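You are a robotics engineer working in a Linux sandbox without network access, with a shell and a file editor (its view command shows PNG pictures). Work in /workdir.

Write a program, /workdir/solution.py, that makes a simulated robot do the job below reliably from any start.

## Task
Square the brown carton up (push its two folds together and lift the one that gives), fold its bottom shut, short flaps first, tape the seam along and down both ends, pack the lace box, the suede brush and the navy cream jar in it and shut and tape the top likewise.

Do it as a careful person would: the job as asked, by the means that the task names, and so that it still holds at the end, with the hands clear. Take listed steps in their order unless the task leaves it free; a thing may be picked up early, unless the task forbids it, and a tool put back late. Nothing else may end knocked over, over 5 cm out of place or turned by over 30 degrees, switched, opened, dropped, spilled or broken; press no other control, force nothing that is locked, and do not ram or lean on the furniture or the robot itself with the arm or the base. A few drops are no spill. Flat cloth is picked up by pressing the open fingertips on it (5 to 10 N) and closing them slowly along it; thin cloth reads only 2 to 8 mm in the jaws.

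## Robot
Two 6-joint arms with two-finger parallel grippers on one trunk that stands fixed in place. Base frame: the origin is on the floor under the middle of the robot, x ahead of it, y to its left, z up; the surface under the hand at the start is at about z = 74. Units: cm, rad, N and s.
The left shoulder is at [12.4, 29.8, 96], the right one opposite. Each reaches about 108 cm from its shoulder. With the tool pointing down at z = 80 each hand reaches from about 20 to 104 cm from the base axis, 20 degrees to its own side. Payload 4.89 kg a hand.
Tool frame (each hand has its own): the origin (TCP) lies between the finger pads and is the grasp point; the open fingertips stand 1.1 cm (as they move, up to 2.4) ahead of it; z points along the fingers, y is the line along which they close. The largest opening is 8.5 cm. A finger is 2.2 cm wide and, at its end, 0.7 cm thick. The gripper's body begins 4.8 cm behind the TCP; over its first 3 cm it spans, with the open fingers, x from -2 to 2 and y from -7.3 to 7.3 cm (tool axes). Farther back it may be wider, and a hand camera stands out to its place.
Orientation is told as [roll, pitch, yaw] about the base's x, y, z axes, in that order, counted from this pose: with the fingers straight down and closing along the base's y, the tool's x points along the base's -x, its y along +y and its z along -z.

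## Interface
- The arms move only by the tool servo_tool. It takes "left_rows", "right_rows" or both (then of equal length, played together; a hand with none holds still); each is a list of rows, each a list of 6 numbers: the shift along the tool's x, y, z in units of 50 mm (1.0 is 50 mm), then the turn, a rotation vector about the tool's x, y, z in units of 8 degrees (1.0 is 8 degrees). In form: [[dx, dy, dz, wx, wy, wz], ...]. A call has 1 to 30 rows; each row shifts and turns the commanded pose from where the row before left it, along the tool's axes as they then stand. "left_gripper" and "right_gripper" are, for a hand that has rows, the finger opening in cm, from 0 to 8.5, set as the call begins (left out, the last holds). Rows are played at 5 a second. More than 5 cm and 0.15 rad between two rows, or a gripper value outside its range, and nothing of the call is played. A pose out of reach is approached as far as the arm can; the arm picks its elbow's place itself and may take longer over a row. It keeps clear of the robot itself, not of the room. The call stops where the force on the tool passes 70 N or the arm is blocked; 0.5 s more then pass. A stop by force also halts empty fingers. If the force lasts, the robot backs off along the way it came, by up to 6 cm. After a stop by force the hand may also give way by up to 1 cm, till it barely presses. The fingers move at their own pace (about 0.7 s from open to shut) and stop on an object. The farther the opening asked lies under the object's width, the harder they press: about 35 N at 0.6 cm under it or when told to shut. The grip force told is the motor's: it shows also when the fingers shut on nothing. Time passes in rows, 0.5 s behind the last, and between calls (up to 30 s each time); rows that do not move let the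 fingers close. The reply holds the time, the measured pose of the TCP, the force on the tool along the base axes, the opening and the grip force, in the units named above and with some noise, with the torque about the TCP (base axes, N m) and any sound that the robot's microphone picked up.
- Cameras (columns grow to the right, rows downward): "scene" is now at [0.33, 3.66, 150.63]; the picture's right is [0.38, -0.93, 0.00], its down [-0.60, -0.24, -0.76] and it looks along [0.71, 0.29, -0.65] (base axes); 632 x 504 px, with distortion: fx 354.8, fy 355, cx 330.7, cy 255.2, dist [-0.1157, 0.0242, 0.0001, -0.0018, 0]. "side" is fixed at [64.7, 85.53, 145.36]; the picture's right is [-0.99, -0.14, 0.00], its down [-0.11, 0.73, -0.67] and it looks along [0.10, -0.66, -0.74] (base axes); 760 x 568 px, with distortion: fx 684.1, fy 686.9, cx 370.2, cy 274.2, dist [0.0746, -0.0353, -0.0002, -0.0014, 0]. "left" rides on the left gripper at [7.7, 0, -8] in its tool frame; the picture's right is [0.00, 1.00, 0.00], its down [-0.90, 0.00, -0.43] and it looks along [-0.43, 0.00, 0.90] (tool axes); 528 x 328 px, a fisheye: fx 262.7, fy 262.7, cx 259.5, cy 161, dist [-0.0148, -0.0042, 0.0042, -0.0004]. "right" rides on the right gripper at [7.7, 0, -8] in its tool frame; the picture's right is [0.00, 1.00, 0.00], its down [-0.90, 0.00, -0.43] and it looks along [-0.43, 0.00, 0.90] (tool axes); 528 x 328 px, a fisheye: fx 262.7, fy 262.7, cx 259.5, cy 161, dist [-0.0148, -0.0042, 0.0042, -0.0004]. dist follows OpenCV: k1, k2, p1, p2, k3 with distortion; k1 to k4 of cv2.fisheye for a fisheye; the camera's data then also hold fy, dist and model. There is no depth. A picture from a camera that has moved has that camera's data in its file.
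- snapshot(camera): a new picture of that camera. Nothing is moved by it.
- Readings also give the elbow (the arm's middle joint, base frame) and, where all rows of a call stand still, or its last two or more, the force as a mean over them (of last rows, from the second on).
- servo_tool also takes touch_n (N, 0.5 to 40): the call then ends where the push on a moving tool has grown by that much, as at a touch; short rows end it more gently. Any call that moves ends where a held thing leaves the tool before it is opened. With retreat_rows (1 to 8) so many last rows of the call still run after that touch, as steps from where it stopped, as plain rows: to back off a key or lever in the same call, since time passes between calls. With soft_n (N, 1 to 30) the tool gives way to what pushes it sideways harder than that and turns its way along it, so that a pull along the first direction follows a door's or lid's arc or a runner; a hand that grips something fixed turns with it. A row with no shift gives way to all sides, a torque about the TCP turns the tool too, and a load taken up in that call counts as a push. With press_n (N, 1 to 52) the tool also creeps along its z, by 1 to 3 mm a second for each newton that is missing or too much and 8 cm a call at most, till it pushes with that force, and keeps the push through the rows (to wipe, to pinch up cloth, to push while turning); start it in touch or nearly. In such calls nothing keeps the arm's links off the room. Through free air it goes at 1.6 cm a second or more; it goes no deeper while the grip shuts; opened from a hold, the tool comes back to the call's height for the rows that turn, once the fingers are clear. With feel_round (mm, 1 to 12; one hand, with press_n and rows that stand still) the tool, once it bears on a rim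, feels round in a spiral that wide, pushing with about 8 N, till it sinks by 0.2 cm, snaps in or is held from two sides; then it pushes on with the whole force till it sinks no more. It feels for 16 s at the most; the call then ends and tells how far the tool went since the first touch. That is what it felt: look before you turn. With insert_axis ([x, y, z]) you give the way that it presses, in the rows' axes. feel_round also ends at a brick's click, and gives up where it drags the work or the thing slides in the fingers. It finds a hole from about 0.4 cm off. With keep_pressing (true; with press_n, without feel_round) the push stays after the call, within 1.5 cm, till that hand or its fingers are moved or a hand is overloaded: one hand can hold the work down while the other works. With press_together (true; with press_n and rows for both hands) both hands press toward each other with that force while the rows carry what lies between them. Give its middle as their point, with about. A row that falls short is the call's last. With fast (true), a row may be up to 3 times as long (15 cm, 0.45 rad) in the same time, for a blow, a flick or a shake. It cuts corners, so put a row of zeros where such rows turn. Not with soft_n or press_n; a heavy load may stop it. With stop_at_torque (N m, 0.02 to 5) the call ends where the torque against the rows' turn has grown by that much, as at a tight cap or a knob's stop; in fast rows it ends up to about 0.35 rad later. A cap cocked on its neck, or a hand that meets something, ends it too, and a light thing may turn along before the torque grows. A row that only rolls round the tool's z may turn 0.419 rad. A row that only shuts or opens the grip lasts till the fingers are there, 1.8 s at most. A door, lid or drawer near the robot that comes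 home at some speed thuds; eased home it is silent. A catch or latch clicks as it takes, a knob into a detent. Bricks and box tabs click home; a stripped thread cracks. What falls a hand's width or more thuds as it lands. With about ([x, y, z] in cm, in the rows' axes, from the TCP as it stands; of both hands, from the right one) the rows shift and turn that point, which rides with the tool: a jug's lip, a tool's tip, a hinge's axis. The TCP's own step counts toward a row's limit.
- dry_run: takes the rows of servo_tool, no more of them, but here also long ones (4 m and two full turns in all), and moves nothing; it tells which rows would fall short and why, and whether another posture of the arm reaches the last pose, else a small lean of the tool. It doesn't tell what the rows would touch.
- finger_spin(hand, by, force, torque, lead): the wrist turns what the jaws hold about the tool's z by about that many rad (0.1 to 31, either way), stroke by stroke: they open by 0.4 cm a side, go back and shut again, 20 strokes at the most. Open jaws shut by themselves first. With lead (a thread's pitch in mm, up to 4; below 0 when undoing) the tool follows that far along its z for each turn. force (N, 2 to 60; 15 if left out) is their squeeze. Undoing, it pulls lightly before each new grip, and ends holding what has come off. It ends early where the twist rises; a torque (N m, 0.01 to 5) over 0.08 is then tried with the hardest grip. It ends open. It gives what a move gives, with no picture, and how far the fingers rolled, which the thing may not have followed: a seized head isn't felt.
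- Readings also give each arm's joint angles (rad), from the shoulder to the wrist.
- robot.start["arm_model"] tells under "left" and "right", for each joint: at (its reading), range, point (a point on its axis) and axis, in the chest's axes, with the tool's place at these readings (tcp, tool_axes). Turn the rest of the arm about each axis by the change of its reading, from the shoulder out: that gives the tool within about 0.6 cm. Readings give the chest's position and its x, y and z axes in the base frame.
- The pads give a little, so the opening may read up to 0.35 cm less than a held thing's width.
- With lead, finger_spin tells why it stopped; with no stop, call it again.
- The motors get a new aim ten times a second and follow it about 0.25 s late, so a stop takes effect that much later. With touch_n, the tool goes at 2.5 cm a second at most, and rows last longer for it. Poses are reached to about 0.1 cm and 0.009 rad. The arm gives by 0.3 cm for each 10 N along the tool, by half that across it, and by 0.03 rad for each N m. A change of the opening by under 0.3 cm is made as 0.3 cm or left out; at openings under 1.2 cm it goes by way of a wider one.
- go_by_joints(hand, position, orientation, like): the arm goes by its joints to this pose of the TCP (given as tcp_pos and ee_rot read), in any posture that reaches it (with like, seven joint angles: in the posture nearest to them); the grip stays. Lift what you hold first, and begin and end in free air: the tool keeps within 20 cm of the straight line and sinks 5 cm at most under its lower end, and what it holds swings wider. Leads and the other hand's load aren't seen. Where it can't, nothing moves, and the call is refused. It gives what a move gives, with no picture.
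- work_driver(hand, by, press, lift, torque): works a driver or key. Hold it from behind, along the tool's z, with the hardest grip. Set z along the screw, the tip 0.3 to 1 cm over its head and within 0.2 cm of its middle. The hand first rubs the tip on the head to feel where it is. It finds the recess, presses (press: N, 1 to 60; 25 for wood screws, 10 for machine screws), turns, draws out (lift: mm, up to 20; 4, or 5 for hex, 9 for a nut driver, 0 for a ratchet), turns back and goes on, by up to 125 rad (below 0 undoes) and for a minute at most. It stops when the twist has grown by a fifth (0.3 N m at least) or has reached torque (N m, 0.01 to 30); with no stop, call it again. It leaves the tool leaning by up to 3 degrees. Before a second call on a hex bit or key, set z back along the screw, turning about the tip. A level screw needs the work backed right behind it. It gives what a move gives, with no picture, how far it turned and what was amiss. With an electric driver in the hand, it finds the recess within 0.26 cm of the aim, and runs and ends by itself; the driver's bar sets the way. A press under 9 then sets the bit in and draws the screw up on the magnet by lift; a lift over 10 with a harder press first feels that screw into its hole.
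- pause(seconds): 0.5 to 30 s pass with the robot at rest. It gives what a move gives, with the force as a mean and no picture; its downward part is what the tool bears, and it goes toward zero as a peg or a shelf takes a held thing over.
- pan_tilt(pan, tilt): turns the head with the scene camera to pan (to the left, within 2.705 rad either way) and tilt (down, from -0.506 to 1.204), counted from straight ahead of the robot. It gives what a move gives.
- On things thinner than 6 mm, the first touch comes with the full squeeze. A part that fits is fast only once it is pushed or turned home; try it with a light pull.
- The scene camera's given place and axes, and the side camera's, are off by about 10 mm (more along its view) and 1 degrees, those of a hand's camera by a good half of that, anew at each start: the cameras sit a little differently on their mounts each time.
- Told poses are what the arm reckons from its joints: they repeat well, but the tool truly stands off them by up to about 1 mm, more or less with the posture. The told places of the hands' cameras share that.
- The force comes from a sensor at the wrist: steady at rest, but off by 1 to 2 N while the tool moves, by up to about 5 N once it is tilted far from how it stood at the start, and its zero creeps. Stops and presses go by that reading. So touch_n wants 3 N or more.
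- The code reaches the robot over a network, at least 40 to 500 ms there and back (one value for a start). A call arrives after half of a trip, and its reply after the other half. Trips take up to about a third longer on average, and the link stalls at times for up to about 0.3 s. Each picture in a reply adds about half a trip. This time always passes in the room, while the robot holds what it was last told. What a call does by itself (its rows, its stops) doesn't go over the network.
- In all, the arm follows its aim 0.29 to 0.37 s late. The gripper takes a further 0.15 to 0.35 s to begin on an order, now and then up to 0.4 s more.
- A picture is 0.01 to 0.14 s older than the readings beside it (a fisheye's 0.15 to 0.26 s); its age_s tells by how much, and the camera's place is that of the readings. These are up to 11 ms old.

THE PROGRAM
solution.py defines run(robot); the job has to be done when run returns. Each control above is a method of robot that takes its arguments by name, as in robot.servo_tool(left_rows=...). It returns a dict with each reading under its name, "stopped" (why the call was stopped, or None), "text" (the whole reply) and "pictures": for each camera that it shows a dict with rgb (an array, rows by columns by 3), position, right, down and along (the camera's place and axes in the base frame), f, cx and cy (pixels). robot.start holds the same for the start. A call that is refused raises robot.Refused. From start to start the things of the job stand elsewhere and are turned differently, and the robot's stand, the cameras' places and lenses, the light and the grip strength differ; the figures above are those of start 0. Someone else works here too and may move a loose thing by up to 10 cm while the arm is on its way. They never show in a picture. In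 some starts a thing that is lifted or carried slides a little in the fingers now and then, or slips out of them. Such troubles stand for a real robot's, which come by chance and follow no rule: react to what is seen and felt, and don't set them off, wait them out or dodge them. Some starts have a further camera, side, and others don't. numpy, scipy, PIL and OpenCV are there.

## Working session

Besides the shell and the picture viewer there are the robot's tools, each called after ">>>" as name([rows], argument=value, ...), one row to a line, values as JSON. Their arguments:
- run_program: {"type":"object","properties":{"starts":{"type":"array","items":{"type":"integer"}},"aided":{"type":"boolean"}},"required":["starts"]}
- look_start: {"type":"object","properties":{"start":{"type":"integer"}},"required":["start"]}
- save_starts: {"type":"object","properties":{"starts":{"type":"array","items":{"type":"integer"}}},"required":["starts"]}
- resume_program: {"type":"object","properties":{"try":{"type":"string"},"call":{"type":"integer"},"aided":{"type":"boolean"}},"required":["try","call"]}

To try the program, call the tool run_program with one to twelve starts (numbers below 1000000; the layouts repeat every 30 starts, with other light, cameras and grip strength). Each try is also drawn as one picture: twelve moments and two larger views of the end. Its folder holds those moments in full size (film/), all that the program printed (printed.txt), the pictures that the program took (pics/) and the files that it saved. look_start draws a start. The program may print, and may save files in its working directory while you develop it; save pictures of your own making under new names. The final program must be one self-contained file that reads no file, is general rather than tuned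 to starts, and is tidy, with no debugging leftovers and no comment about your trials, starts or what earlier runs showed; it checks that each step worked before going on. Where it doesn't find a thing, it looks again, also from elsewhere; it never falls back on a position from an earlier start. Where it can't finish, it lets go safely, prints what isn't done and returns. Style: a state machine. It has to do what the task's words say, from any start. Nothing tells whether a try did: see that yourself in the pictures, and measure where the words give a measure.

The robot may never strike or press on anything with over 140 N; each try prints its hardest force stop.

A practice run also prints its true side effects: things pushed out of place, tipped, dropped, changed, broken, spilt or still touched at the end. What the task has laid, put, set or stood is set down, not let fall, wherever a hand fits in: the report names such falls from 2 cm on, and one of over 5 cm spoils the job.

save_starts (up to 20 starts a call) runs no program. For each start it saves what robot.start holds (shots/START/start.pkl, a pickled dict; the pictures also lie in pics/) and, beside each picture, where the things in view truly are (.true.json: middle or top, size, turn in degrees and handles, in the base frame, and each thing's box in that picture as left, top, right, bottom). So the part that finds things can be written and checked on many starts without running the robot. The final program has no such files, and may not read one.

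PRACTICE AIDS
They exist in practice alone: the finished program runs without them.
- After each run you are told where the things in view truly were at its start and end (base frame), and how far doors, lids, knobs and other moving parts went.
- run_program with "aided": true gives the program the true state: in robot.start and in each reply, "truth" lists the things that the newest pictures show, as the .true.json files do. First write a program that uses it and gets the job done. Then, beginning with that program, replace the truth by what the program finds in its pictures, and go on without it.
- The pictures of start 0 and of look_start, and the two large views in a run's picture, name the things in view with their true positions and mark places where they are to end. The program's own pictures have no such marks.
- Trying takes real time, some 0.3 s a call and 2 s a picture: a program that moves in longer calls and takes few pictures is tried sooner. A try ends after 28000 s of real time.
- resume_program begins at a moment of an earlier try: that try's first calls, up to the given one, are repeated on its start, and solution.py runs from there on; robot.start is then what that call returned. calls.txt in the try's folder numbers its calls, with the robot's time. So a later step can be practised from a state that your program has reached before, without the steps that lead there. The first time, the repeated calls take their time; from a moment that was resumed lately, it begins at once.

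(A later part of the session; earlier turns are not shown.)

```bash
cd /workdir && cat src/c_vision.py src/d_things.py
```

```text
# ---------------------------------------------------------------- vision

# Each tint is log(R/G) and log(B/G) under white light, and how far off that direction a colour may lie.
TINTS = {'brown': (0.19, -0.27, 0.13), 'green': (-0.36, -0.2, 0.17), 'navy': (-0.15, 0.34, 0.2),
         'blue': (-0.22, 0.32, 0.2), 'red': (0.8, -0.06, 0.25), 'orange': (0.42, -0.52, 0.25)}
# Ways in which a small thing stands out from what it lies on, as weights of log(R/G), log(B/G) and log(G).
CONTRASTS = {'browner': (2.2, -2.2, 0), 'bluer': (0, 3, 0), 'purpler': (10, 7, 0), 'lighter': (0, 0, 1.8)}


def round_kernel(size):
    return cv2.getStructuringElement(cv2.MORPH_ELLIPSE, (size, size))


class View:
    """A picture of a hand's camera, as maps of how much each pixel is of a tint."""

    def __init__(self, picture, hand, tool, opening):
        self.hand, self.tool = hand, tool
        self.told = np.array(picture['position'], float)
        u, _, vt = np.linalg.svd(np.column_stack([picture['right'], picture['down'], picture['along']]))
        self.position, self.axes = self.told, u @ vt
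        self.told_axes = self.axes
        self.focal, self.middle = vec(picture['f'], picture['fy']), vec(picture['cx'], picture['cy'])
        self.lens = np.array(picture['dist'][:4], float)
        rgb = cv2.GaussianBlur(np.asarray(picture['rgb'], np.float32), (0, 0), 0.7)
        self.seen = self.free_of_fingers(rgb.shape[:2], opening)
        red, green, blue = np.log(rgb + 4).transpose(2, 0, 1)
        colour = np.dstack([red - green, blue - green])
        plain = (self.seen > 0) & (rgb.min(-1) > 40) & (rgb.max(-1) < 250)
        grey = np.zeros(2)
        for tolerance in (0.2, 0.12, 0.08):
            near = plain & (np.linalg.norm(colour - grey, axis=-1) < tolerance)
            grey = np.median(colour[near], axis=0) if near.sum() > 500 else grey
        self.colour, self.light = (colour - grey).astype(np.float32), green
        self.maps = {}

    def free_of_fingers(self, shape, opening):
        rows, columns = np.indices(shape)
        seen = (np.hypot(columns - self.middle[0], rows - self.middle[1]) < 255).astype(np.uint8)
        balls = hand_balls(opening)
        for side in (1, -1):
            finger = balls[(balls[:, 1] * side > 0) & (balls[:, 2] > -7.5)]
            rim = np.vstack([finger[:, :3] + (finger[:, 3:] + 0.45) * d for d in (EX, -EX, EY, -EY, EZ)])
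            pixels = self.project(self.tool[0] + rim @ self.tool[1].T)
            cv2.fillConvexPoly(seen, cv2.convexHull(pixels[pixels[:, 0] > -900].astype(np.int32)), 0)
        return seen.astype(np.float32)

    def mounted(self, mount):
        """Corrects the told place of the camera by a shift and a turn in its own axes."""
        self.position = self.told + self.told_axes @ mount[:3]
        self.axes = self.told_axes @ cv2.Rodrigues(np.radians(mount[3:]))[0]
        return self

    def project(self, points):
        local = (points - self.position) @ self.axes
        radius = np.hypot(local[..., 0], local[..., 1]) + 1e-9
        angle = np.arctan2(radius, local[..., 2])
        bent = angle * np.polyval(np.r_[self.lens[::-1], 1], angle * angle)
        pixels = local[..., :2] * (bent / radius)[..., None] * self.focal + self.middle
        return np.where(angle[..., None] < 1.5, pixels, -1000).astype(np.float32)

    def tinted(self, tint):
        *colour, spread = TINTS[tint]
        strength = self.colour @ (colour / np.dot(colour, colour))
        off = np.linalg.norm(self.colour - strength[..., None] * colour, axis=-1)
        like = np.clip(strength, 0, 1) * np.exp(-(off / spread / np.maximum(strength, 1)) ** 4)
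        if tint == 'navy':  # the area within the light ring that is printed on the jar's blue lid
            lines = np.clip((cv2.morphologyEx(self.light, cv2.MORPH_TOPHAT, round_kernel(11)) - 0.06) / 0.14, 0, 1)
            lines *= cv2.morphologyEx(like, cv2.MORPH_CLOSE, round_kernel(11)) ** 2
            return cv2.morphologyEx(lines, cv2.MORPH_CLOSE, round_kernel(23))
        if tint == 'orange':  # stronger than brown card
            return like * np.clip((strength - 0.7) / 0.25, 0, 1)
        return like

    def standing_out(self, contrast):
        size = int(6 * self.focal[0] / (self.position[2] - TABLE - 3)) | 1
        level = cv2.GaussianBlur(np.dstack([self.colour, self.light]) @ np.float32(CONTRASTS[contrast]), (0, 0), 1.2)
        level = cv2.morphologyEx(level, cv2.MORPH_CLOSE, round_kernel(size // 8 | 1))
        return np.minimum(cv2.morphologyEx(level, cv2.MORPH_TOPHAT, np.ones((size, size), np.uint8)), 1.6)

    def likeness(self, tint):
        if tint not in self.maps:
            self.maps[tint] = (self.tinted if tint in TINTS else self.standing_out)(tint).astype(np.float32)
        return self.maps[tint]

    def sample(self, image, points):
        """An image's values at points of the room, and whether each is in sight."""
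        pixels = self.project(points).reshape(-1, 2)
        values = map_coordinates(image, pixels.T[::-1], order=1)
        seen = map_coordinates(self.seen, pixels.T[::-1], order=0) > 0
        return values.reshape(points.shape[:-1]), seen.reshape(points.shape[:-1])


# Points round an upright prism of one tint, with their outward normals; it reaches from `low` to `high`.
Outline = namedtuple('Outline', 'tint points normals low high tolerance', defaults=[0.35])
Fit = namedtuple('Fit', 'x y yaw support')


def oblong(tint, length, width, low, high, centre=(0, 0)):
    points, normals = [], []
    for normal, half, span in (((1, 0), length / 2, width), ((0, 1), width / 2, length)):
        offsets = np.linspace(-0.5, 0.5, int(np.clip(span / 1.2, 4, 16))) * (span - min(0.4 * span, 1.6))
        for sign, offset in itertools.product((1, -1), offsets):
            normals.append(sign * vec(*normal))
            points.append(centre + normals[-1] * half + offset * vec(*normal[::-1]))
    return Outline(tint, np.array(points), np.array(normals), low, high)


def disc(tint, radius, low, high, centre=(0, 0)):
    normals = np.array([(cos(angle), sin(angle)) for angle in range(0, 360, 18)])
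    return Outline(tint, centre + radius * normals, normals, low, high)


def silhouette(outline, places, view):
    """The points and normals of an outline as the view sees it, for each of the places (x, y, yaw)."""
    c, s = np.cos(np.radians(places[:, 2:])), np.sin(np.radians(places[:, 2:]))

    def turned(v):
        return np.stack([c * v[:, 0] - s * v[:, 1], s * v[:, 0] + c * v[:, 1], 0 * c * v[:, 0]], axis=-1)

    points, normals = turned(outline.points) + (places * (1, 1, 0))[:, None], turned(outline.normals)
    facing = ((view.position - points) * normals).sum(-1) > 0
    points[..., 2] = TABLE + np.where(facing, outline.low, outline.high)
    return points, normals


def search(views, shape, area, yaws, step, taken):
    """The few places within an area at which the outlines of a shape best match the views."""
    first = shape[0]
    grid = np.array([area.at(x, y, np.mean(first.high)) for x in np.arange(-area.length / 2, area.length / 2, step)
                     for y in np.arange(-area.width / 2, area.width / 2, step)])
    votes = [view.sample(cv2.blur(view.likeness(first.tint), (9, 9)), grid) for view in views]
    likely = sum(like * seen for like, seen in votes) > 0.2 * sum(seen for _, seen in votes)
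    for block in taken:
        likely &= block._replace(height=50).distance(grid) > 1
    places = np.array([(*(point - rot(EZ, yaw) @ np.r_[first.points.mean(0), 0])[:2], yaw)
                       for yaw in yaws for point in grid[likely]]).reshape(-1, 3)
    score, count = np.zeros(len(places)), np.zeros(len(places))
    for view, outline in itertools.product(views, shape):
        points, normals = silhouette(outline, places, view)
        inner, seen = view.sample(view.likeness(outline.tint), points - 0.8 * step * normals)
        outer, also = view.sample(view.likeness(outline.tint), points + 0.8 * step * normals)
        score += ((inner - outer) * seen * also).sum(1)
        count += (0.3 + 0.7 * seen * also).sum(1)
    best = []
    for place in places[np.argsort(-score / count)[:300]]:
        if len(best) < 3 and all(np.hypot(*(place - other)[:2]) > 2.5 * step for other in best):
            best.append(place)
    return best


def edges(view, outline, place, window):
    """Looks across an outline for the tint's edge. Gives the rays to it and which points are seen and found."""
    (points,), (normals,) = silhouette(outline, place[None], view)
    offsets = np.arange(-window - 0.4, window + 0.41, 0.05)
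    profile, seen = view.sample(view.likeness(outline.tint), points[:, None] + offsets[:, None] * normals[:, None])
    kernel = np.r_[np.linspace(0.5, 1.5, 8), 0, np.linspace(-1.5, -0.5, 8)] / 8
    drop = np.lib.stride_tricks.sliding_window_view(profile, 17, axis=1) @ kernel
    peak = (drop * np.exp(-0.3 * (offsets[8:-8] / window) ** 2)).argmax(1)
    seen = seen.all(1)
    found = seen & (drop[np.arange(len(peak)), peak] > 0.3) & (peak > 0) & (peak < drop.shape[1] - 1)
    return (points + offsets[8 + peak, None] * normals - view.position) @ view.axes, seen, found


def refine(views, shape, place, windows=(0.9, 0.6, 0.5), mount=None):
    """Fits a shape to the edges near a place. Given a mount, it is fitted too, in place."""
    pairs = list(itertools.product(views, shape))
    for window in windows:
        measured = [edges(view, outline, place, window) for view, outline in pairs]

        def misses(values):
            parts = []
            for (view, outline), (rays, _, found) in zip(pairs, measured):
                if mount is not None:
                    view.mounted(values[3:])
                (points,), (normals,) = silhouette(outline, values[None, :3], view)
                rays = rays @ view.axes.T
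                hits = view.position + rays * (points[:, 2:] - view.position[2]) / rays[:, 2:]
                parts.append(((hits - points) * normals).sum(1)[found])
            return np.concatenate(parts)

        def cost(values):
            miss = misses(values)
            return np.r_[np.sign(miss) * 0.2 * np.sqrt(np.log1p((miss / 0.2) ** 2)),
                         (values[:3] - place) * (0.02, 0.02, 0.002), values[3:] * 0.4]

        values = least_squares(cost, place if mount is None else np.r_[place, mount]).x
        place = values[:3]
        if mount is not None:
            mount[:] = values[3:]
        good = np.abs(misses(values)) < shape[0].tolerance
    normals = np.vstack([outline.normals[found] for (_, outline), (_, _, found) in zip(pairs, measured)])[good]
    held = np.linalg.eigvalsh(normals.T @ normals)[0] >= 3
    return Fit(*place, held * good.sum() / max(sum(seen.sum() for _, seen, _ in measured), 12))


def locate(views, shape, area, yaws, step=0.7, taken=()):
    """The best fit of a shape within an area, but for the blocks that other things take up."""
    windows = (1.3 * step, max(0.7 * step, 0.6), 0.5)
    fits = [refine(views, shape, place, windows) for place in search(views, shape, area, yaws, step, taken)]
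    return max(fits, key=lambda fit: fit.support, default=Fit(area.x, area.y, 0.0, 0.0))


def slide(before, now, tint, points):
    """How a held thing has turned and shifted in the jaws between two views, from points on it in the tool's axes."""
    def motion(values):
        return vec(values[0], 0, values[1]), rot(EY, values[2])

    values = np.zeros(3)
    for blur in (12, 5, 1.5):
        first, second = (cv2.GaussianBlur(view.likeness(tint), (0, 0), blur) for view in (before, now))
        wanted, seen = before.sample(first, before.tool[0] + points @ before.tool[1].T)

        def misses(values):
            shift, turn = motion(values)
            like, also = now.sample(second, now.tool[0] + (points @ turn.T + shift) @ now.tool[1].T)
            return np.r_[((like - wanted) * also)[seen], values * (5, 5, 0.02)]

        values = least_squares(lambda v: misses(v - 10), values + 10, diff_step=2e-3, x_scale=(1, 1, 5)).x - 10
    return motion(values)


def table_edge(views):
    """The x of the table's front edge: the line at table height that is an edge of plain colours in all views."""
    xs, ys = np.arange(48, 78, 0.1), np.arange(-35, 48, 0.5)
    points = np.stack(np.broadcast_arrays(xs[:, None], ys, TABLE), axis=-1)
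    votes = np.zeros(len(xs) - 6)
    for view in views:
        light, seen = view.sample(view.light, points)
        tinted, _ = view.sample(np.linalg.norm(view.colour, axis=-1), points)
        plain = cv2.erode((seen & (tinted < 0.2)).astype(np.uint8), np.ones((13, 1)))[3:-3]
        step = cv2.blur((light[6:] - light[:-6]) * plain, (15, 1))
        votes += np.minimum(np.abs(step), 0.12).sum(1) / (plain.sum(1) + 20)
    votes -= cv2.blur(votes[:, None], (1, 41))[:, 0]
    return xs[3 + votes.argmax()], votes.max() / votes.std()


def mat_edge(views, edge):
    """The y of the blue mat's left edge."""
    ys = np.arange(-25, 25, 0.5)
    points = np.stack(np.broadcast_arrays(edge + np.arange(6, 38)[:, None], ys, TABLE), axis=-1)
    samples = [view.sample(view.likeness('blue'), points) for view in views]
    blue = sum((like * seen).sum(0) for like, seen in samples) / (sum(seen.sum(0) for _, seen in samples) + 1)
    return ys[blue > 0.45].max(initial=ys[0])


# ---------------------------------------------------------------- the things of the job

# The carton's extent in x, y and z in each stance, and the x and z of the middle of its walls.
STANCES = {'flat': (27.2, 40.9, 1.4, 0.0, 0.7),
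           'squared': (27.2, 24.6, 17.6, 0.0, 8.8),
           'bottom open': (17.6, 24.6, 27.2, 0.0, 13.6),
           'bottom half shut': (17.6, 24.6, 27.2, 0.0, 13.6),
           'bottom shut': (17.6, 24.6, 18.9, 0.0, 13.6),
           'on its side': (18.9, 24.6, 17.6, 4.15, 8.8),
           'top open': (17.6, 24.6, 18.9, 0.0, 5.3),
           'top half shut': (17.6, 24.6, 18.9, 0.0, 5.3),
           'top shut': (17.6, 24.6, 10.6, 0.0, 5.3)}
HALF_WALL, FLAP = 5.1, 8.5


def carton_shape(stance):
    length, width, height = STANCES[stance][:3]
    outline = oblong('brown', length, width, 0.0, height)
    if stance == 'flat':
        y = outline.points[:, 1]
        return [outline._replace(low=np.interp(y, [-20.5, -3.5], [0.6, 0]), high=np.interp(y, [3.5, 20.5], [1.4, 0.8]))]
    if 'half shut' in stance:  # only the long flaps stand up
        return [outline._replace(high=height - FLAP * np.abs(outline.normals[:, 1]), tolerance=0.8)]
    return [outline._replace(tolerance=0.5 if 'shut' in stance else 1.0)]


def walls(carton):
    return [Block(*carton.at(x, y)[:2], carton.yaw, length, width, carton.height) for side in (1, -1)
            for x, y, length, width in ((8.7 * side, 0, 0.4, 24.6), (0, 12.2 * side, 17.6, 0.4))]


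def lying_jar(contrast):
    outline = oblong(contrast, 4.8, 4.2, 0.0, 4.8)
    curved = np.abs(outline.normals[:, 0]) > 0
    return outline._replace(low=np.where(curved, 2.4, 0.5), high=np.where(curved, 2.4, 4.3))


# `lies` are the ways in which an item may lie and be seen; the first is the usual one on the table.
# `slot` is its place in the carton: clear of the short flaps' swing, with room for the hand over it.
# There the hand is turned by `spin` and tilted by `tilt` about the line along which it closes.
Item = namedtuple('Item', 'lies slot spin tilt')
Lie = namedtuple('Lie', 'size shape yaws least_support', defaults=[range(0, 180, 12), 0.55])
BOX = [Lie((8.5, width, height), [oblong('green', 8.5, width, 0.0, height)], least_support=least)
       for width, height, least in ((4.2, 2.6, 0.55), (2.6, 4.2, 0.7))]
BRUSH = [Lie((10.0, 3.6, 4.0), [oblong(tint, 10.1, 3.7, low, 3.8)], least_support=least)
         for tint, low, least in (('brown', 1.5, 0.55), ('browner', 0.5, 0.65), ('lighter', 2.0, 0.52))]
JAR = [Lie((4.8, 4.8, 4.2), [disc('navy', 2.05, 4.2, 4.2)], [0]),
       *(Lie((4.8, 4.5, 4.8), [lying_jar(contrast)], least_support=0.72) for contrast in ('bluer', 'purpler')),
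       *(Lie((4.8, 4.8, 4.2), [disc(contrast, 2.4, 0.3, 4.2)], [0], 0.72) for contrast in ('bluer', 'purpler'))]
ITEMS = {'lace box': Item(BOX, (2.3, 3.65), 0, 0), 'suede brush': Item(BRUSH, (2.3, -2.6), 0, 0),
         'navy cream jar': Item(JAR, (-5.15, 1.6), 162, -22)}


def earlier_items(name):
    return list(ITEMS)[:list(ITEMS).index(name)]


# The tape gun as it lies, in its own axes: x from handle to nose, z up from the table.
GUN = 'tape gun'
GUN_SHAPE = [oblong('red', 12.4, 2.2, 1.3, 4.5, (-9.15, -1.8)), disc('red', 3.6, 5.3, 5.3, (3.8, 1.0))]
GUN_LIE = Lie((30.7, 12.5, 5.8), GUN_SHAPE, range(-60, 61, 6))
GUN_GRIP, GUN_ROLLER = vec(-8.5, -1.8, 2.9), vec(14.15, -5.05, 2.9)
GUN_TOOL = rot(EY, -45) @ DOWN @ rot(EZ, 180)
GUN_BALLS = np.array([(x, -1.8, 2.9, 2.0) for x in (-13.5, -10, -6.5, -3)] + [(14, -4.5, 2.9, 2.8), (11, -2.5, 2.9, 2.8)]
                     + [(3.8 + 3 * cos(a), 1 + 3 * sin(a), 2.9, 2.8) for a in range(0, 360, 60)])
GUN_MARKS = np.array([(x, y, 4.4) for x in np.arange(-4.8, -1.8, 0.06) for y in np.arange(-2.2, -1.35, 0.1)]
                     + [(3.8 + r * cos(a), 1 + r * sin(a), 5.3) for r in np.arange(2.4, 4.7, 0.15) for a in range(60, 301, 4)])


def in_hand(points):
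    """Points of the gun in the axes of the tool that holds it."""
    return (points[:, :3] - GUN_GRIP) @ GUN_TOOL


def gun_blocks(gun):
    return [Block(*gun.at(-9.35, -1.8)[:2], gun.yaw, 12.0, 2.2, 4.6), Block(*gun.at(6, 0)[:2], gun.yaw, 18.7, 12.5, 5.8)]


def surroundings(edge, mat):
    """Blocks to keep out of, laid out from the table's front edge and the mat's left edge."""
    card, shoe_stand = region(edge + 43, 160, -90, mat + 56, 32), region(edge + 39, 160, -90, mat - 3, 22)
    cloth, kit = region(edge + 12, edge + 35, -90, mat - 4.5, 4.5), region(edge, 160, -90, mat - 36, 14)
    wall, door_handle = region(-50, 160, mat + 95, 150, 150), region(edge - 12, edge + 3, mat + 89, 150, 33)
    return [card, shoe_stand, cloth, kit, wall, door_handle]


def work_place(edge, mat):
    """Where the carton stands to be worked on: at the table's edge, in reach of both arms and off the wall."""
    x = edge + 10.5
    return vec(x, min(mat + 34, 32, math.sqrt(97.5 ** 2 - (x - SHOULDER[0]) ** 2) - SHOULDER[1]))


# ---------------------------------------------------------------- poses of the hands

def fingertip(point, axes):
    """Shut fingers whose lowest edge is at the point."""
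    return point - axes @ vec(-1.1 * np.clip(8 * axes[2, 0], -1, 1), 0, ahead(0)), axes


def two_fingers(hand, point, tilt, turn=np.eye(3)):
    """Open fingers side by side, camera outward, that touch an end of the carton at the point."""
    axes = turn @ rot(EX, -SIDE[hand] * tilt) @ rot(EZ, -SIDE[hand] * 90) @ DOWN
    return point - axes @ vec(-1.1, 0, ahead(6)), axes


def one_jaw(point, roll):
    """The right hand, wide open and rolled, with the tip of its lower finger at the point."""
    axes = rot(EX, roll) @ DOWN
    return point - axes @ vec(0, -4.25, ahead(8.5)), axes


def on_corner(hinge, angle, roll, pitch, squeeze=0.4):
    """The right hand, wide open, with a finger on each of the two walls that meet at the rising fold."""
    wall, normal = vec(0, -cos(angle), sin(angle)), vec(0, -sin(angle), -cos(angle))
    axes = rot(EX, roll) @ rot(EY, -pitch) @ DOWN
    lower, upper = (axes @ vec(1.1, y, ahead(8.5)) for y in (-4.25, 4.25))
    fold = hinge + 17 * wall
    place = np.linalg.solve([normal, EZ, EX], [normal @ (fold - lower) + 0.35, fold[2] + 0.35 - upper[2], fold[0] - lower[0]])
    return place - squeeze * wall, axes


def on_flap(hinge, inward, angle, radius, axes):
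    """Shut fingers on the outer face of a flap that is folded in by the angle."""
    along, normal = EZ * cos(angle) + inward * sin(angle), EZ * sin(angle) - inward * cos(angle)
    off = 0.2 + 1.1 * abs(normal @ axes[:, 0]) + 0.7 * abs(normal @ axes[:, 1])
    return hinge + radius * along + off * normal - ahead(0) * axes[:, 2], axes


def pointing(azimuth, dip):
    """Tool axes that point toward the azimuth and down by the dip, with the camera on top."""
    return rot(EZ, azimuth) @ rot(EY, dip - 90) @ rot(EZ, 180) @ DOWN


def on_item(block, spin, tilt, base):
    """The pose that holds an item which lies on something as thick as the base."""
    axes = rot(EZ, block.yaw + spin) @ rot(EY, tilt) @ DOWN
    low = ahead(block.width) * cos(tilt) + 1.1 * abs(sin(tilt))
    return block.at(z=base + min(1.3, block.height - 2.1) + low), axes
```

```bash
cd /workdir && sed -n 1,420p src/e_job.py
```

```text
# ---------------------------------------------------------------- the job

PARKED = {'left': (vec(46, 52, 106), DOWN), 'right': (vec(46, -22, 106), DOWN)}
HOLDING = pointing(20, 25) @ rot(EZ, 10)
FOLDING = rot(EY, -15) @ rot(EX, -35) @ rot(EZ, -90) @ DOWN


class Job:
    """What is known of the bench, and one method for each state; each returns the next state."""

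    def __init__(self, robot):
        self.rig = Rig(robot, self.obstacles)
        self.mounts = {hand: np.zeros(6) for hand in SIDE}
        self.furniture = [region(48, 140, -80, 90, 14), region(93, 140, -80, 90, 32), region(-50, 140, 84, 120, 120)]
        self.edge = self.station = self.carton = self.stance = self.view = None
        self.things, self.shapes, self.fallen = {}, {}, set()
        self.gun_home = self.gun_view = self.gun_slide = None
        self.holding_flaps, self.unloaded = False, None
        self.end = 'bottom'
        self.packed, self.settled = set(), set()
        self.done = set()
        self.visits = Counter()

    # ------------------------------------------------------------ what is where

    def obstacles(self, *without):
        blocks = self.furniture + ([] if self.carton is None or 'carton' in without else [self.carton])
        without += tuple(hold.name for hold in self.rig.held.values() if hold)
        for name, block in self.things.items():
            if name not in without:
                blocks = blocks + (gun_blocks(block) if name == GUN else [block])
        return blocks

    def inside(self, block):
        return self.stance == 'top open' and self.carton.distance(block.at(z=5)) < 0

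    def base(self, block):
        """How thick the card is that an item lies on."""
        return 0.6 if self.inside(block) else 1.2 * (self.stance == 'flat' and block.gap(self.carton) < -0.5)

    def headroom(self, block):
        """How far a hand has to rise from an item before it can travel."""
        return 21 if self.inside(block) else 5.5

    def around(self, name, block):
        """What a hand has to keep clear of at an item."""
        return self.obstacles('carton', name) + walls(self.carton) if self.inside(block) else self.obstacles(name)

    def set_carton(self, stance, x, y, yaw=0.0):
        self.stance, self.carton = stance, Block(x, y, yaw, *STANCES[stance][:3])

    def picture(self, hand):
        return self.rig.picture(hand).mounted(self.mounts[hand])

    def look(self, hand, target, distance, bearing=0, slant=0, spins=range(0, 360, 30)):
        """A picture of the target from as near the wished direction as the arm safely gets."""
        rig = self.rig
        wish = rot(rot(EZ, bearing) @ EY, slant) @ EZ
        ways = [(0, 0)] + list(itertools.product((10, 20, 30, 42, 55), range(0, 360, 30)))
        options = [(viewpoint(target, distance, lean, toward, spin), rot(rot(EZ, toward) @ EY, lean) @ EZ)
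                   for lean, toward in ways for spin in spins]
        q = joints(hand, [pose for pose, _ in options], 1.0)
        effort = np.linalg.norm((q - joints(hand, [rig.aim[hand]], None)) * (1, 1, 1, 1, 1, 0.4), axis=1)
        cost = effort + 5 * np.array([np.linalg.norm(direction - wish) for _, direction in options])
        for index in np.argsort(np.nan_to_num(cost, nan=1e3))[:np.isfinite(cost).sum()]:
            pose, direction = options[index]
            sight = target + np.linspace(3, distance, 12)[:, None] * direction
            hidden = self.carton is not None and self.carton.distance(target) > 1 > self.carton.distance(sight).min()
            if not hidden and q[index, 3] < 0.5 and rig.clearance(hand, q[index, None], hand_balls(8.5))[0] > 3:
                rig.travel(hand, pose, 8.5)
                return self.picture(hand)
        raise Trouble(f'the {hand} camera has no view of {target.round()}')

    def sight_carton(self, *stances):
        """Looks for the carton in one of the stances and notes where it is."""
        last = self.carton
        for bearing, slant, distance in ((180, 0, 28), (150, 25, 30), (210, 25, 36)):
            distance += 8 * (stances[0] == 'flat')
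            view = self.look('left', last.at(z=STANCES[stances[0]][2]), distance, bearing, slant,
                             last.yaw + vec(-20, 0, 20, 160, 200))
            area, yaws = last._replace(length=26, width=26), last.yaw + np.arange(-36, 37, 6)
            fits = {stance: locate([view], carton_shape(stance), area, yaws, 1.4) for stance in stances}
            stance, fit = max(fits.items(), key=lambda pair: pair[1].support)
            unmoved = stance == self.stance and math.dist(fit[:2], last[:2]) < 1 and abs(fit.yaw - last.yaw) < 4
            if fit.support > (0.4 if unmoved and slant else 0.6):  # bent flaps spoil a part of the outline
                self.set_carton(stance, *fit[:3])
                self.view = view
                return self.carton
        raise Trouble(f'the carton is not seen {stances[0]}')

    def recognise(self, name, views, area):
        """Notes where a thing is, and how it lies, if the views show it within the area."""
        lies, taken = [GUN_LIE] if name == GUN else ITEMS[name].lies[:1], []
        if name in ITEMS and (name in self.fallen or area is self.carton):
            lies, taken = ITEMS[name].lies, [self.things[other] for other in earlier_items(name)]
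        fits = [(locate(views, lie.shape, area, lie.yaws, taken=taken), lie) for lie in lies]
        fit, lie = max(fits, key=lambda pair: pair[0].support - pair[1].least_support)
        if fit.support > lie.least_support:
            self.things[name], self.shapes[name] = Block(*fit[:3], *lie.size), lie.shape
        return bool(fit.support > lie.least_support)

    def bench(self, name):
        """The part of the table where a thing may lie."""
        return region(self.edge, self.edge + 44, *((35, 85) if name == GUN else (-25, 60)))

    def find(self, name):
        """Looks closely at a thing: where it was last, then from other sides, then all over the table."""
        def look_into_carton(bearing, slant):
            view = self.look('left', self.carton.at(z=self.carton.height), 21, bearing, slant / 2.5)
            return self.recognise(name, [view], self.carton)

        def seen_closely(bearing, slant, again=True):
            last = self.things[name]
            if self.inside(last):
                return look_into_carton(bearing, slant)
            target = last.at(-4 * (name == GUN), 0, last.height)
            view = self.look('left', target, 32 if name == GUN else 25, bearing, slant)
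            if not self.recognise(name, [view], Block(*target[:2], 0, 28, 28, 0)):
                return False
            return not again or math.dist(last[:2], self.things[name][:2]) < 4 or seen_closely(180, 0, False)

        if name in self.things and any(seen_closely(*way) for way in ((180, 0), (120, 25), (240, 25))):
            return self.things[name]
        if name in ITEMS and self.stance == 'top open' and look_into_carton(180, 0):
            return self.things[name]
        for x, y in ((12, 0), (30, 5), (30, 35), (15, 58)):
            view = self.look('left', vec(self.edge + x, y, TABLE), 36)
            if self.recognise(name, [view], self.bench(name)) and seen_closely(180, 0, False):
                return self.things[name]
        raise Trouble(f'the {name} is not found')

    def park(self, hand):
        if np.linalg.norm(self.rig.pose(hand)[0] - PARKED[hand][0]) > 3:
            self.rig.travel(hand, PARKED[hand], 8.5)

    # ------------------------------------------------------------ finding everything

    def survey(self):
        """Finds the bench and the things on it, and the true places of the cameras from the flat carton."""
        stops = {'left': (((76, 34), 42, 20, 180, 0), ((80, 52), 38, 10, 180, -90),
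                          ((80, 22), 38, 8, 180, -165), ((84, 10), 34, 15, 170, 100)),
                 'right': (((78, 16), 40, 25, 215, 20), ((78, 16), 38, 15, 230, -120), ((78, 20), 38, 20, 240, 110))}
        views, fits, again = {}, {}, self.visits['survey'] - 1
        for hand, other in (('right', 'left'), ('left', 'right')):
            self.park(other)
            views[hand] = []
            for target, distance, slant, bearing, spin in stops[hand]:
                self.rig.travel(hand, viewpoint(vec(*target, TABLE), distance + 2 * again, slant + 4 * again, bearing, spin))
                views[hand].append(self.rig.picture(hand))
            shape = carton_shape('flat')
            rough = locate(views[hand], shape, region(58, 102, 8, 50), range(-45, 46, 5), 1.6)
            self.mounts[hand] = np.zeros(6)
            fits[hand] = refine(views[hand], shape, np.array(rough[:3]), (2, 1.2, 0.7, 0.5), self.mounts[hand])
            if fits[hand].support < 0.65:
                raise Trouble(f'the {hand} camera does not show the flat carton')
        self.edge, contrast = table_edge(views['left'] + views['right'])
        if contrast < 2.5:
            raise Trouble('the edge of the table is not seen')
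        mat = mat_edge(views['left'] + views['right'], self.edge)
        self.furniture = surroundings(self.edge, mat)
        self.set_carton('flat', *fits['left'][:3])
        for name in (*ITEMS, GUN):
            if not self.recognise(name, views['left'], self.bench(name)):
                self.find(name)
        self.station = work_place(self.edge, mat)
        return 'align'

    # ------------------------------------------------------------ making room

    def way_to_berth(self, flat):
        """The steps that take the flat carton square to the table's edge, where both arms reach its folds."""
        x, gun = self.edge + 4.5, gun_blocks(self.things[GUN])

        def way_to(y):
            return [flat._replace(x=flat.x + (x - flat.x) * k, y=flat.y + (y - flat.y) * k, yaw=flat.yaw * (1 - k))
                    for k in np.linspace(0.125, 1, 8)]

        def merit(y):
            items = min(block.gap(self.things[name]) for block in way_to(y) for name in ITEMS)
            tool = min(block.gap(part) for block in way_to(y) + [region(x - 4, x + 4, y + 20, y + 23.5)] for part in gun)
            return min(items, 1) + 3 * min(tool, 1) - 0.05 * abs(y - self.station[1] - 3)

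        return way_to(max(np.arange(20, 42, 0.5), key=merit))

    def align(self):
        """Draws the flat carton to its berth under the fingertips of both hands."""
        rig = self.rig
        flat = self.sight_carton('flat')
        way = self.way_to_berth(flat)
        goal = way[-1]
        if abs(goal.x - flat.x) < 1.5 and abs(goal.y - flat.y) < 2.5 and abs(flat.yaw) < 3:
            return 'gather'
        for name, block in self.things.items():
            if name in ITEMS and min(step.gap(block) for step in way) < min(0.3, flat.gap(block) - 0.2):
                self.find(name)
                if not (self.relocate(name, way) or self.pull(name, way)):
                    raise Trouble(f'there is no way to move the {name} out of the way')
                self.park('right')
                return 'align'
        touch = {'left': ((-1.5, 12, 1.1), rot(EY, -10) @ DOWN), 'right': ((-1.5, -13, 1.3), rot(EZ, 40) @ rot(EY, -30) @ DOWN)}

        def tips(block, height):
            return {hand: shifted(fingertip(block.at(*at), axes), 0, 0, height) for hand, (at, axes) in touch.items()}

        for hand, pose in tips(flat, 6).items():
            rig.travel(hand, pose, 0)
        rig.move(**tips(flat, 0.5), rest=3)
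        for hand in SIDE:
            rig.press(hand, -EZ, 6, 1.6, rig.force(hand))
        depth = {hand: rig.aim[hand][0][2] - pose[0][2] for hand, pose in tips(flat, 0).items()}
        lag = 0.6 * unit(goal.at() - flat.at() + 1e-3)
        rig.move(**{hand: shifted(pose, *lag[:2], depth[hand]) for hand, pose in tips(goal, 0).items()}, step=1.2, rest=2)
        self.carton = goal
        rig.move(**tips(goal, 7))
        self.park('right')
        return 'align'

    def way_in(self, block, pose):
        """The poses that lead to an item: along the fingers or, into the carton, straight down."""
        if self.inside(block):
            return [shifted(pose, 0, 0, up) for up in (self.headroom(block), 15, 11, 8, 5, 2.5, 0)]
        return [backed(pose, back) for back in (7, 3, 0)]

    def grasps(self, block, hands, tilts, blocks, margin=0.0, wrist=0.0):
        """The ways to take or leave an item that are in reach and clear of the blocks, best first."""
        options, found = list(itertools.product(range(0, 360, 15 if block.length < 5 else 180), tilts)), {}
        poses = [on_item(block, spin, tilt, self.base(block)) for spin, tilt in options]
        ways = [self.way_in(block, pose) + [shifted(pose, 0, 0, 5.5)] for pose in poses]
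        for hand, play in itertools.product(hands, (2.8, 1.4, 0.9)[:2 + self.inside(block)]):
            gaps, heights = (self.rig.clearances(hand, ways, block.width + play, solids, 0.5 + margin)
                             for solids in (blocks, [TABLETOP]))
            for index in np.flatnonzero(np.minimum(gaps - margin / 2, heights) > 0.2):
                grasp = Grasp(hand, *options[index], block.width + play)
                twist = abs(joints(hand, [poses[index]])[0, 5] - wrist)
                askew = abs(wrap(grasp.spin, 90)) / 15 * (block.length > block.width)
                cost = abs(grasp.tilt) / 20 + 0.3 * twist + askew - play + 0.5 * (hand == 'right') - min(gaps[index], 2)
                if askew < play:
                    found.setdefault(grasp[:3], (cost, grasp))
        return [grasp for _, grasp in sorted(found.values())]

    def packing_grasps(self, name, block, margin=0.0):
        """The ways to take an item when its turn comes, with the open carton standing by."""
        carton = Block(*self.station, 0.0, *STANCES['top open'][:3]) if self.stance == 'flat' else self.carton
        blocks = self.obstacles('carton', name, *earlier_items(name)) + [carton._replace(length=19.5, width=26.5)]
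        blocks = self.around(name, block) if self.inside(block) else blocks
        return self.grasps(block, ['left'], [ITEMS[name].tilt], blocks, margin, math.radians(ITEMS[name].spin))

    def well_placed(self, name, block, margin=0.0):
        """Whether an item is out of the way of the work on the carton and can be taken for packing."""
        x, y = self.station
        zones = [region(x - 30, x + 11.5, y - 19.5, y + 25)]
        if self.stance == 'flat':
            zones += [region(x - 30, self.carton.x + 7.5, min(self.carton.y - 26.5, y - 22), y), self.carton]
        return all(block.gap(zone) > margin for zone in zones) and bool(self.packing_grasps(name, block, margin))

    def relocate(self, name, reserved=()):
        """Carries an item to a free place beside or behind the carton. Tells whether there is a way."""
        block, blocks = self.things[name], self.obstacles(name) + list(reserved)
        ways = {}
        for grasp in self.grasps(block, SIDE, range(-55, 36, 5), self.around(name, block)):
            ways.setdefault((grasp.hand, grasp.tilt), grasp)
        yaws = range(0, 180 if block.length > block.width else 1, 30)
        spots = [block._replace(x=x, y=y, yaw=yaw) for x in self.edge + np.arange(7, 37, 1.5) for y in range(-10, 50, 2)
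                 for yaw in yaws if ways and math.dist((x, y), SHOULDER[:2]) < 94]
        spots.sort(key=lambda spot: math.dist(spot[:2], block[:2]) + math.dist(spot[:2], SHOULDER[:2]))
        for for_good, spot in itertools.product((True, False)[:1 + bool(reserved)], spots):
            if (all(spot.gap(other) > (3.2 if other.height < 5 else 2) for other in blocks)
                    and (not for_good or self.well_placed(name, spot, 0.8))):
                for grasp in ways.values():
                    for there in self.grasps(spot, [grasp.hand], [grasp.tilt], blocks):
                        self.packed.discard(name)
                        self.pick(name, grasp)
                        self.put(there.hand, on_item(spot, there.spin, there.tilt, 0), there.opening)
                        self.things[name] = spot
                        return True
        return False

    def pull_ends(self, name, blocks):
        """The places that an item can be slid to, those where it can be taken first."""
        block = self.things[name]
        goal = self.slot(name)[:2] if self.inside(block) else SHOULDER[:2]
        ends = []
        for length, bearing in itertools.product((10, 6, 3, 1.5), range(0, 360, 20)):
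            trail = [block._replace(x=block.x + k * length * cos(bearing), y=block.y + k * length * sin(bearing))
                     for k in (0.3, 0.55, 0.8, 1)]
            if trail[-1].x > self.edge + 5 and all(part.gap(other) > min(0.3, block.gap(other) - 0.1)
                                                    for part in trail for other in blocks):
                stuck = not self.grasps(trail[-1], ['left'], range(-30, 31, 10), blocks, 0.6)
                off = math.dist(trail[-1][:2], goal)
                if not stuck or off < math.dist(block[:2], goal) - 1.5:
                    ends.append((stuck, off, trail[-1]))
        return [end for _, _, end in sorted(ends)]

    def pull(self, name, reserved=()):
        """Slides an item under the shut fingers toward a place where it can be taken. Tells whether there is a way."""
        rig, block = self.rig, self.things[name]
        blocks, spare = self.around(name, block), (block.length - block.width) / 2
        outward = math.degrees(math.atan2(*(block.at() - SHOULDER)[1::-1]))
        starts = [fingertip(block.at(along, 0, self.base(block) + block.height),
                            pointing(outward + swerve, dip) @ rot(EZ, spin))
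                  for along in (0, spare, -spare) for swerve in sorted(range(-150, 181, 30), key=abs)
                  for dip in (60, 70, 80, 50, 40, 32, 22) for spin in (0, 14, -14, 90, -90, 180)]
        rises = np.linspace(0, self.headroom(block) - 2, 7)
        gaps = rig.clearances('left', [[shifted(start, 0, 0, up) for up in rises] for start in starts], 0, blocks, 0.4)
        starts = [start for start, gap in zip(starts, gaps) if gap > 0.4]
        ends = self.pull_ends(name, blocks) if starts else []
        for end in [end for end in ends if all(end.gap(other) > 0.5 for other in reserved)]:
            shift = end.at() - block.at()
            ways = [[shifted(start, *shift / 2)] + [shifted(start, *shift[:2], up) for up in rises] for start in starts]
            for index in np.flatnonzero(rig.clearances('left', ways, 0, blocks + [TABLETOP], 0.4) > 0.4):
                start = starts[index]
                rig.travel('left', shifted(start, 0, 0, rises[-1]), 0)
                zero = rig.feel('left')
                rig.move(left=shifted(start, 0, 0, -1), step=0.5, touch_n=4)
                rig.feel('left')
                rig.press('left', -EZ, 4.5, 1.5, zero)
                rig.move(left=shifted(rig.aim['left'], *shift), step=0.8, rest=2)
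                self.things[name] = end
                rig.move(left=ways[index][-1], step=2)
                rig.grip('left', 8.5)
                return True
        return False

    def gather(self):
        """Moves the items that lie in the way, or too far off to be packed past the standing carton."""
        misplaced = [name for name in ITEMS if not self.well_placed(name, self.things[name])]
        if not misplaced:
            return 'square'
        for action, name in itertools.product((self.relocate, self.pull), sorted(misplaced, key=lambda name: self.things[name].x)):
            if self.well_placed(name, self.find(name)) or action(name):
                self.park('right')
                self.find(name)
                return 'gather'
        raise Trouble(f'there is no way to move the {misplaced[0]}')

    # ------------------------------------------------------------ taking and putting

    def pick(self, name, grasp):
        rig, hand, block = self.rig, grasp.hand, self.things[name]
        if hand == 'right':
            self.park('left')
        pose, headroom = on_item(block, grasp.spin, grasp.tilt, self.base(block)), self.headroom(block)
        rig.travel(hand, self.way_in(block, pose)[0], grasp.opening)
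        if refine([self.picture(hand)], self.shapes[name], np.array(block[:3]), (0.8,)).support < 0.4:
            raise Trouble(f'the {name} is no longer where it was')
        if rig.move(**{hand: pose}, step=0.5, touch_n=10):
            pose = shifted(rig.aim[hand], 0, 0, 0.5)
            if name not in self.fallen:  # one that has fallen may lie on top of something
                raise Trouble(f'the fingers meet something beside the {name}')
            rig.move(**{hand: pose})
        rig.grip(hand, min(block.width, block.height) - 1.2)
        if min(abs(rig.opening(hand) - size) for size in (block.width, block.height)) > 0.75:
            rig.grip(hand, grasp.opening)
            raise Trouble(f'the {name} is not in the fingers')
        middles = [block.at(x * (block.length - block.width) / 2, 0, self.base(block) + block.height / 2) - pose[0]
                   for x in (-1, 0, 1)]
        balls = np.c_[middles @ pose[1], [max(block.width, block.height) / 2 + 0.2] * 3]
        rig.held[hand] = Hold(name, rig.opening(hand), balls, pose, grasp.opening, headroom)
        rig.move(**{hand: shifted(pose, 0, 0, headroom)}, step=1.5)

    def put(self, hand, pose, opening, headroom=5.5, slack=1.6):
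        """Lowers a held thing till it stands, lets go and draws the hand back."""
        rig = self.rig
        rig.travel(hand, shifted(pose, 0, 0, headroom))
        rig.move(**{hand: shifted(pose, 0, 0, -1.5)}, step=0.5, touch_n=5)
        if rig.pose(hand)[0][2] > pose[0][2] + slack:
            raise Trouble(f'the {rig.held[hand].name} meets something on its way down')
        rig.held[hand] = None
        rig.grip(hand, opening)
        rig.move(**{hand: shifted(pose, 0, 0, headroom)}, step=2)

    def put_back(self, hand):
        name, _, _, pose, opening, headroom = self.rig.held[hand]
        if name == GUN:
            self.rig.travel(hand, shifted(self.on_gun(self.gun_home, vec(0, 0, 0)), 0, 0, 7))
            self.watch_gun()
            pose, self.things[GUN] = self.on_gun(self.gun_home, vec(0, 0, 0)), self.gun_home
        self.put(hand, pose, opening, headroom, math.inf)

    # ------------------------------------------------------------ squaring and turning the carton

    def square(self):
        """Pushes the two folds together, lifts the one that gives and bends the walls past upright."""
        rig = self.rig
        flat = self.sight_carton('flat')
        if abs(flat.x - self.edge - 4.5) > 2 or abs(flat.yaw) > 4:
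            return 'align'
        stop, fold = flat.at(0, 20.45, 0.15), flat.at(0, -20.45, 0.9)
        rig.travel('left', two_fingers('left', stop + (0, 0.7, 7), 0), 6)
        rig.travel('right', one_jaw(fold + (0, -0.9, 7), 25), 8.5)
        if rig.move(left=two_fingers('left', stop + (0, 0.7, 1.5), 0), right=one_jaw(fold + (0, -0.9, 1.5), 25), touch_n=12):
            raise Trouble('a hand meets something beside the folds', 'gather')
        rig.move(left=two_fingers('left', stop + (0, 0.7, 0), 0), right=one_jaw(fold + (0, -0.9, 0), 25), step=0.5, rest=3)
        zero = rig.force('right')
        rig.move(left=two_fingers('left', stop - (0, 0.3, 0), 0), right=one_jaw(fold + (0, 0.7, 0), 25), step=0.5, rest=3)
        if (zero - rig.force('right'))[1] < 3:
            raise Trouble('the folds are not between the fingers')
        slide = stop[1] - 12 - self.station[1]

        def raised(angle):
            part = float(np.clip((angle - 30) / 50, 0, 1))
            shift = vec(0, -slide * part, 0)
            return (two_fingers('left', stop + shift + (0, -0.3, 1.1 * part), 34 * part),
                    one_jaw(fold + shift + (0, 16.9 - 16.2 * cos(angle), 15.3 * sin(angle)), 25 + angle / 4.5))

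        def bent(angle, deeper=0.0):
            hinge = vec(flat.x, self.station[1] - 12, TABLE + 0.3)
            return shifted(on_corner(hinge, angle, 90 - angle / 2, min(30, angle / 2 - 32)), 0, 0, -deeper)

        left, right = map(list, zip(*map(raised, range(5, 101, 5))))
        self.set_carton('squared', flat.x, self.station[1])
        rig.move(left=left, right=right + [bent(102)], step=1, turn=4, rest=3)
        rig.press('right', -EZ, 16, 2.5, zero)
        deeper = (bent(102)[0] - rig.aim['right'][0])[2]
        rig.move(left=[shifted(rig.aim['left'], 0, 3, 1.5), shifted(rig.aim['left'], -6, 16, 20)])
        rig.move(right=[bent(angle, deeper * (127 - angle) / 25) for angle in (108, 114, 119, 124)], step=1.5)
        stopped = rig.move(right=[bent(angle) for angle in range(127, 151, 4)], step=0.4, touch_n=15)
        rig.move(right=[bent(angle) for angle in range(132, 91, -5)], step=1.5)
```

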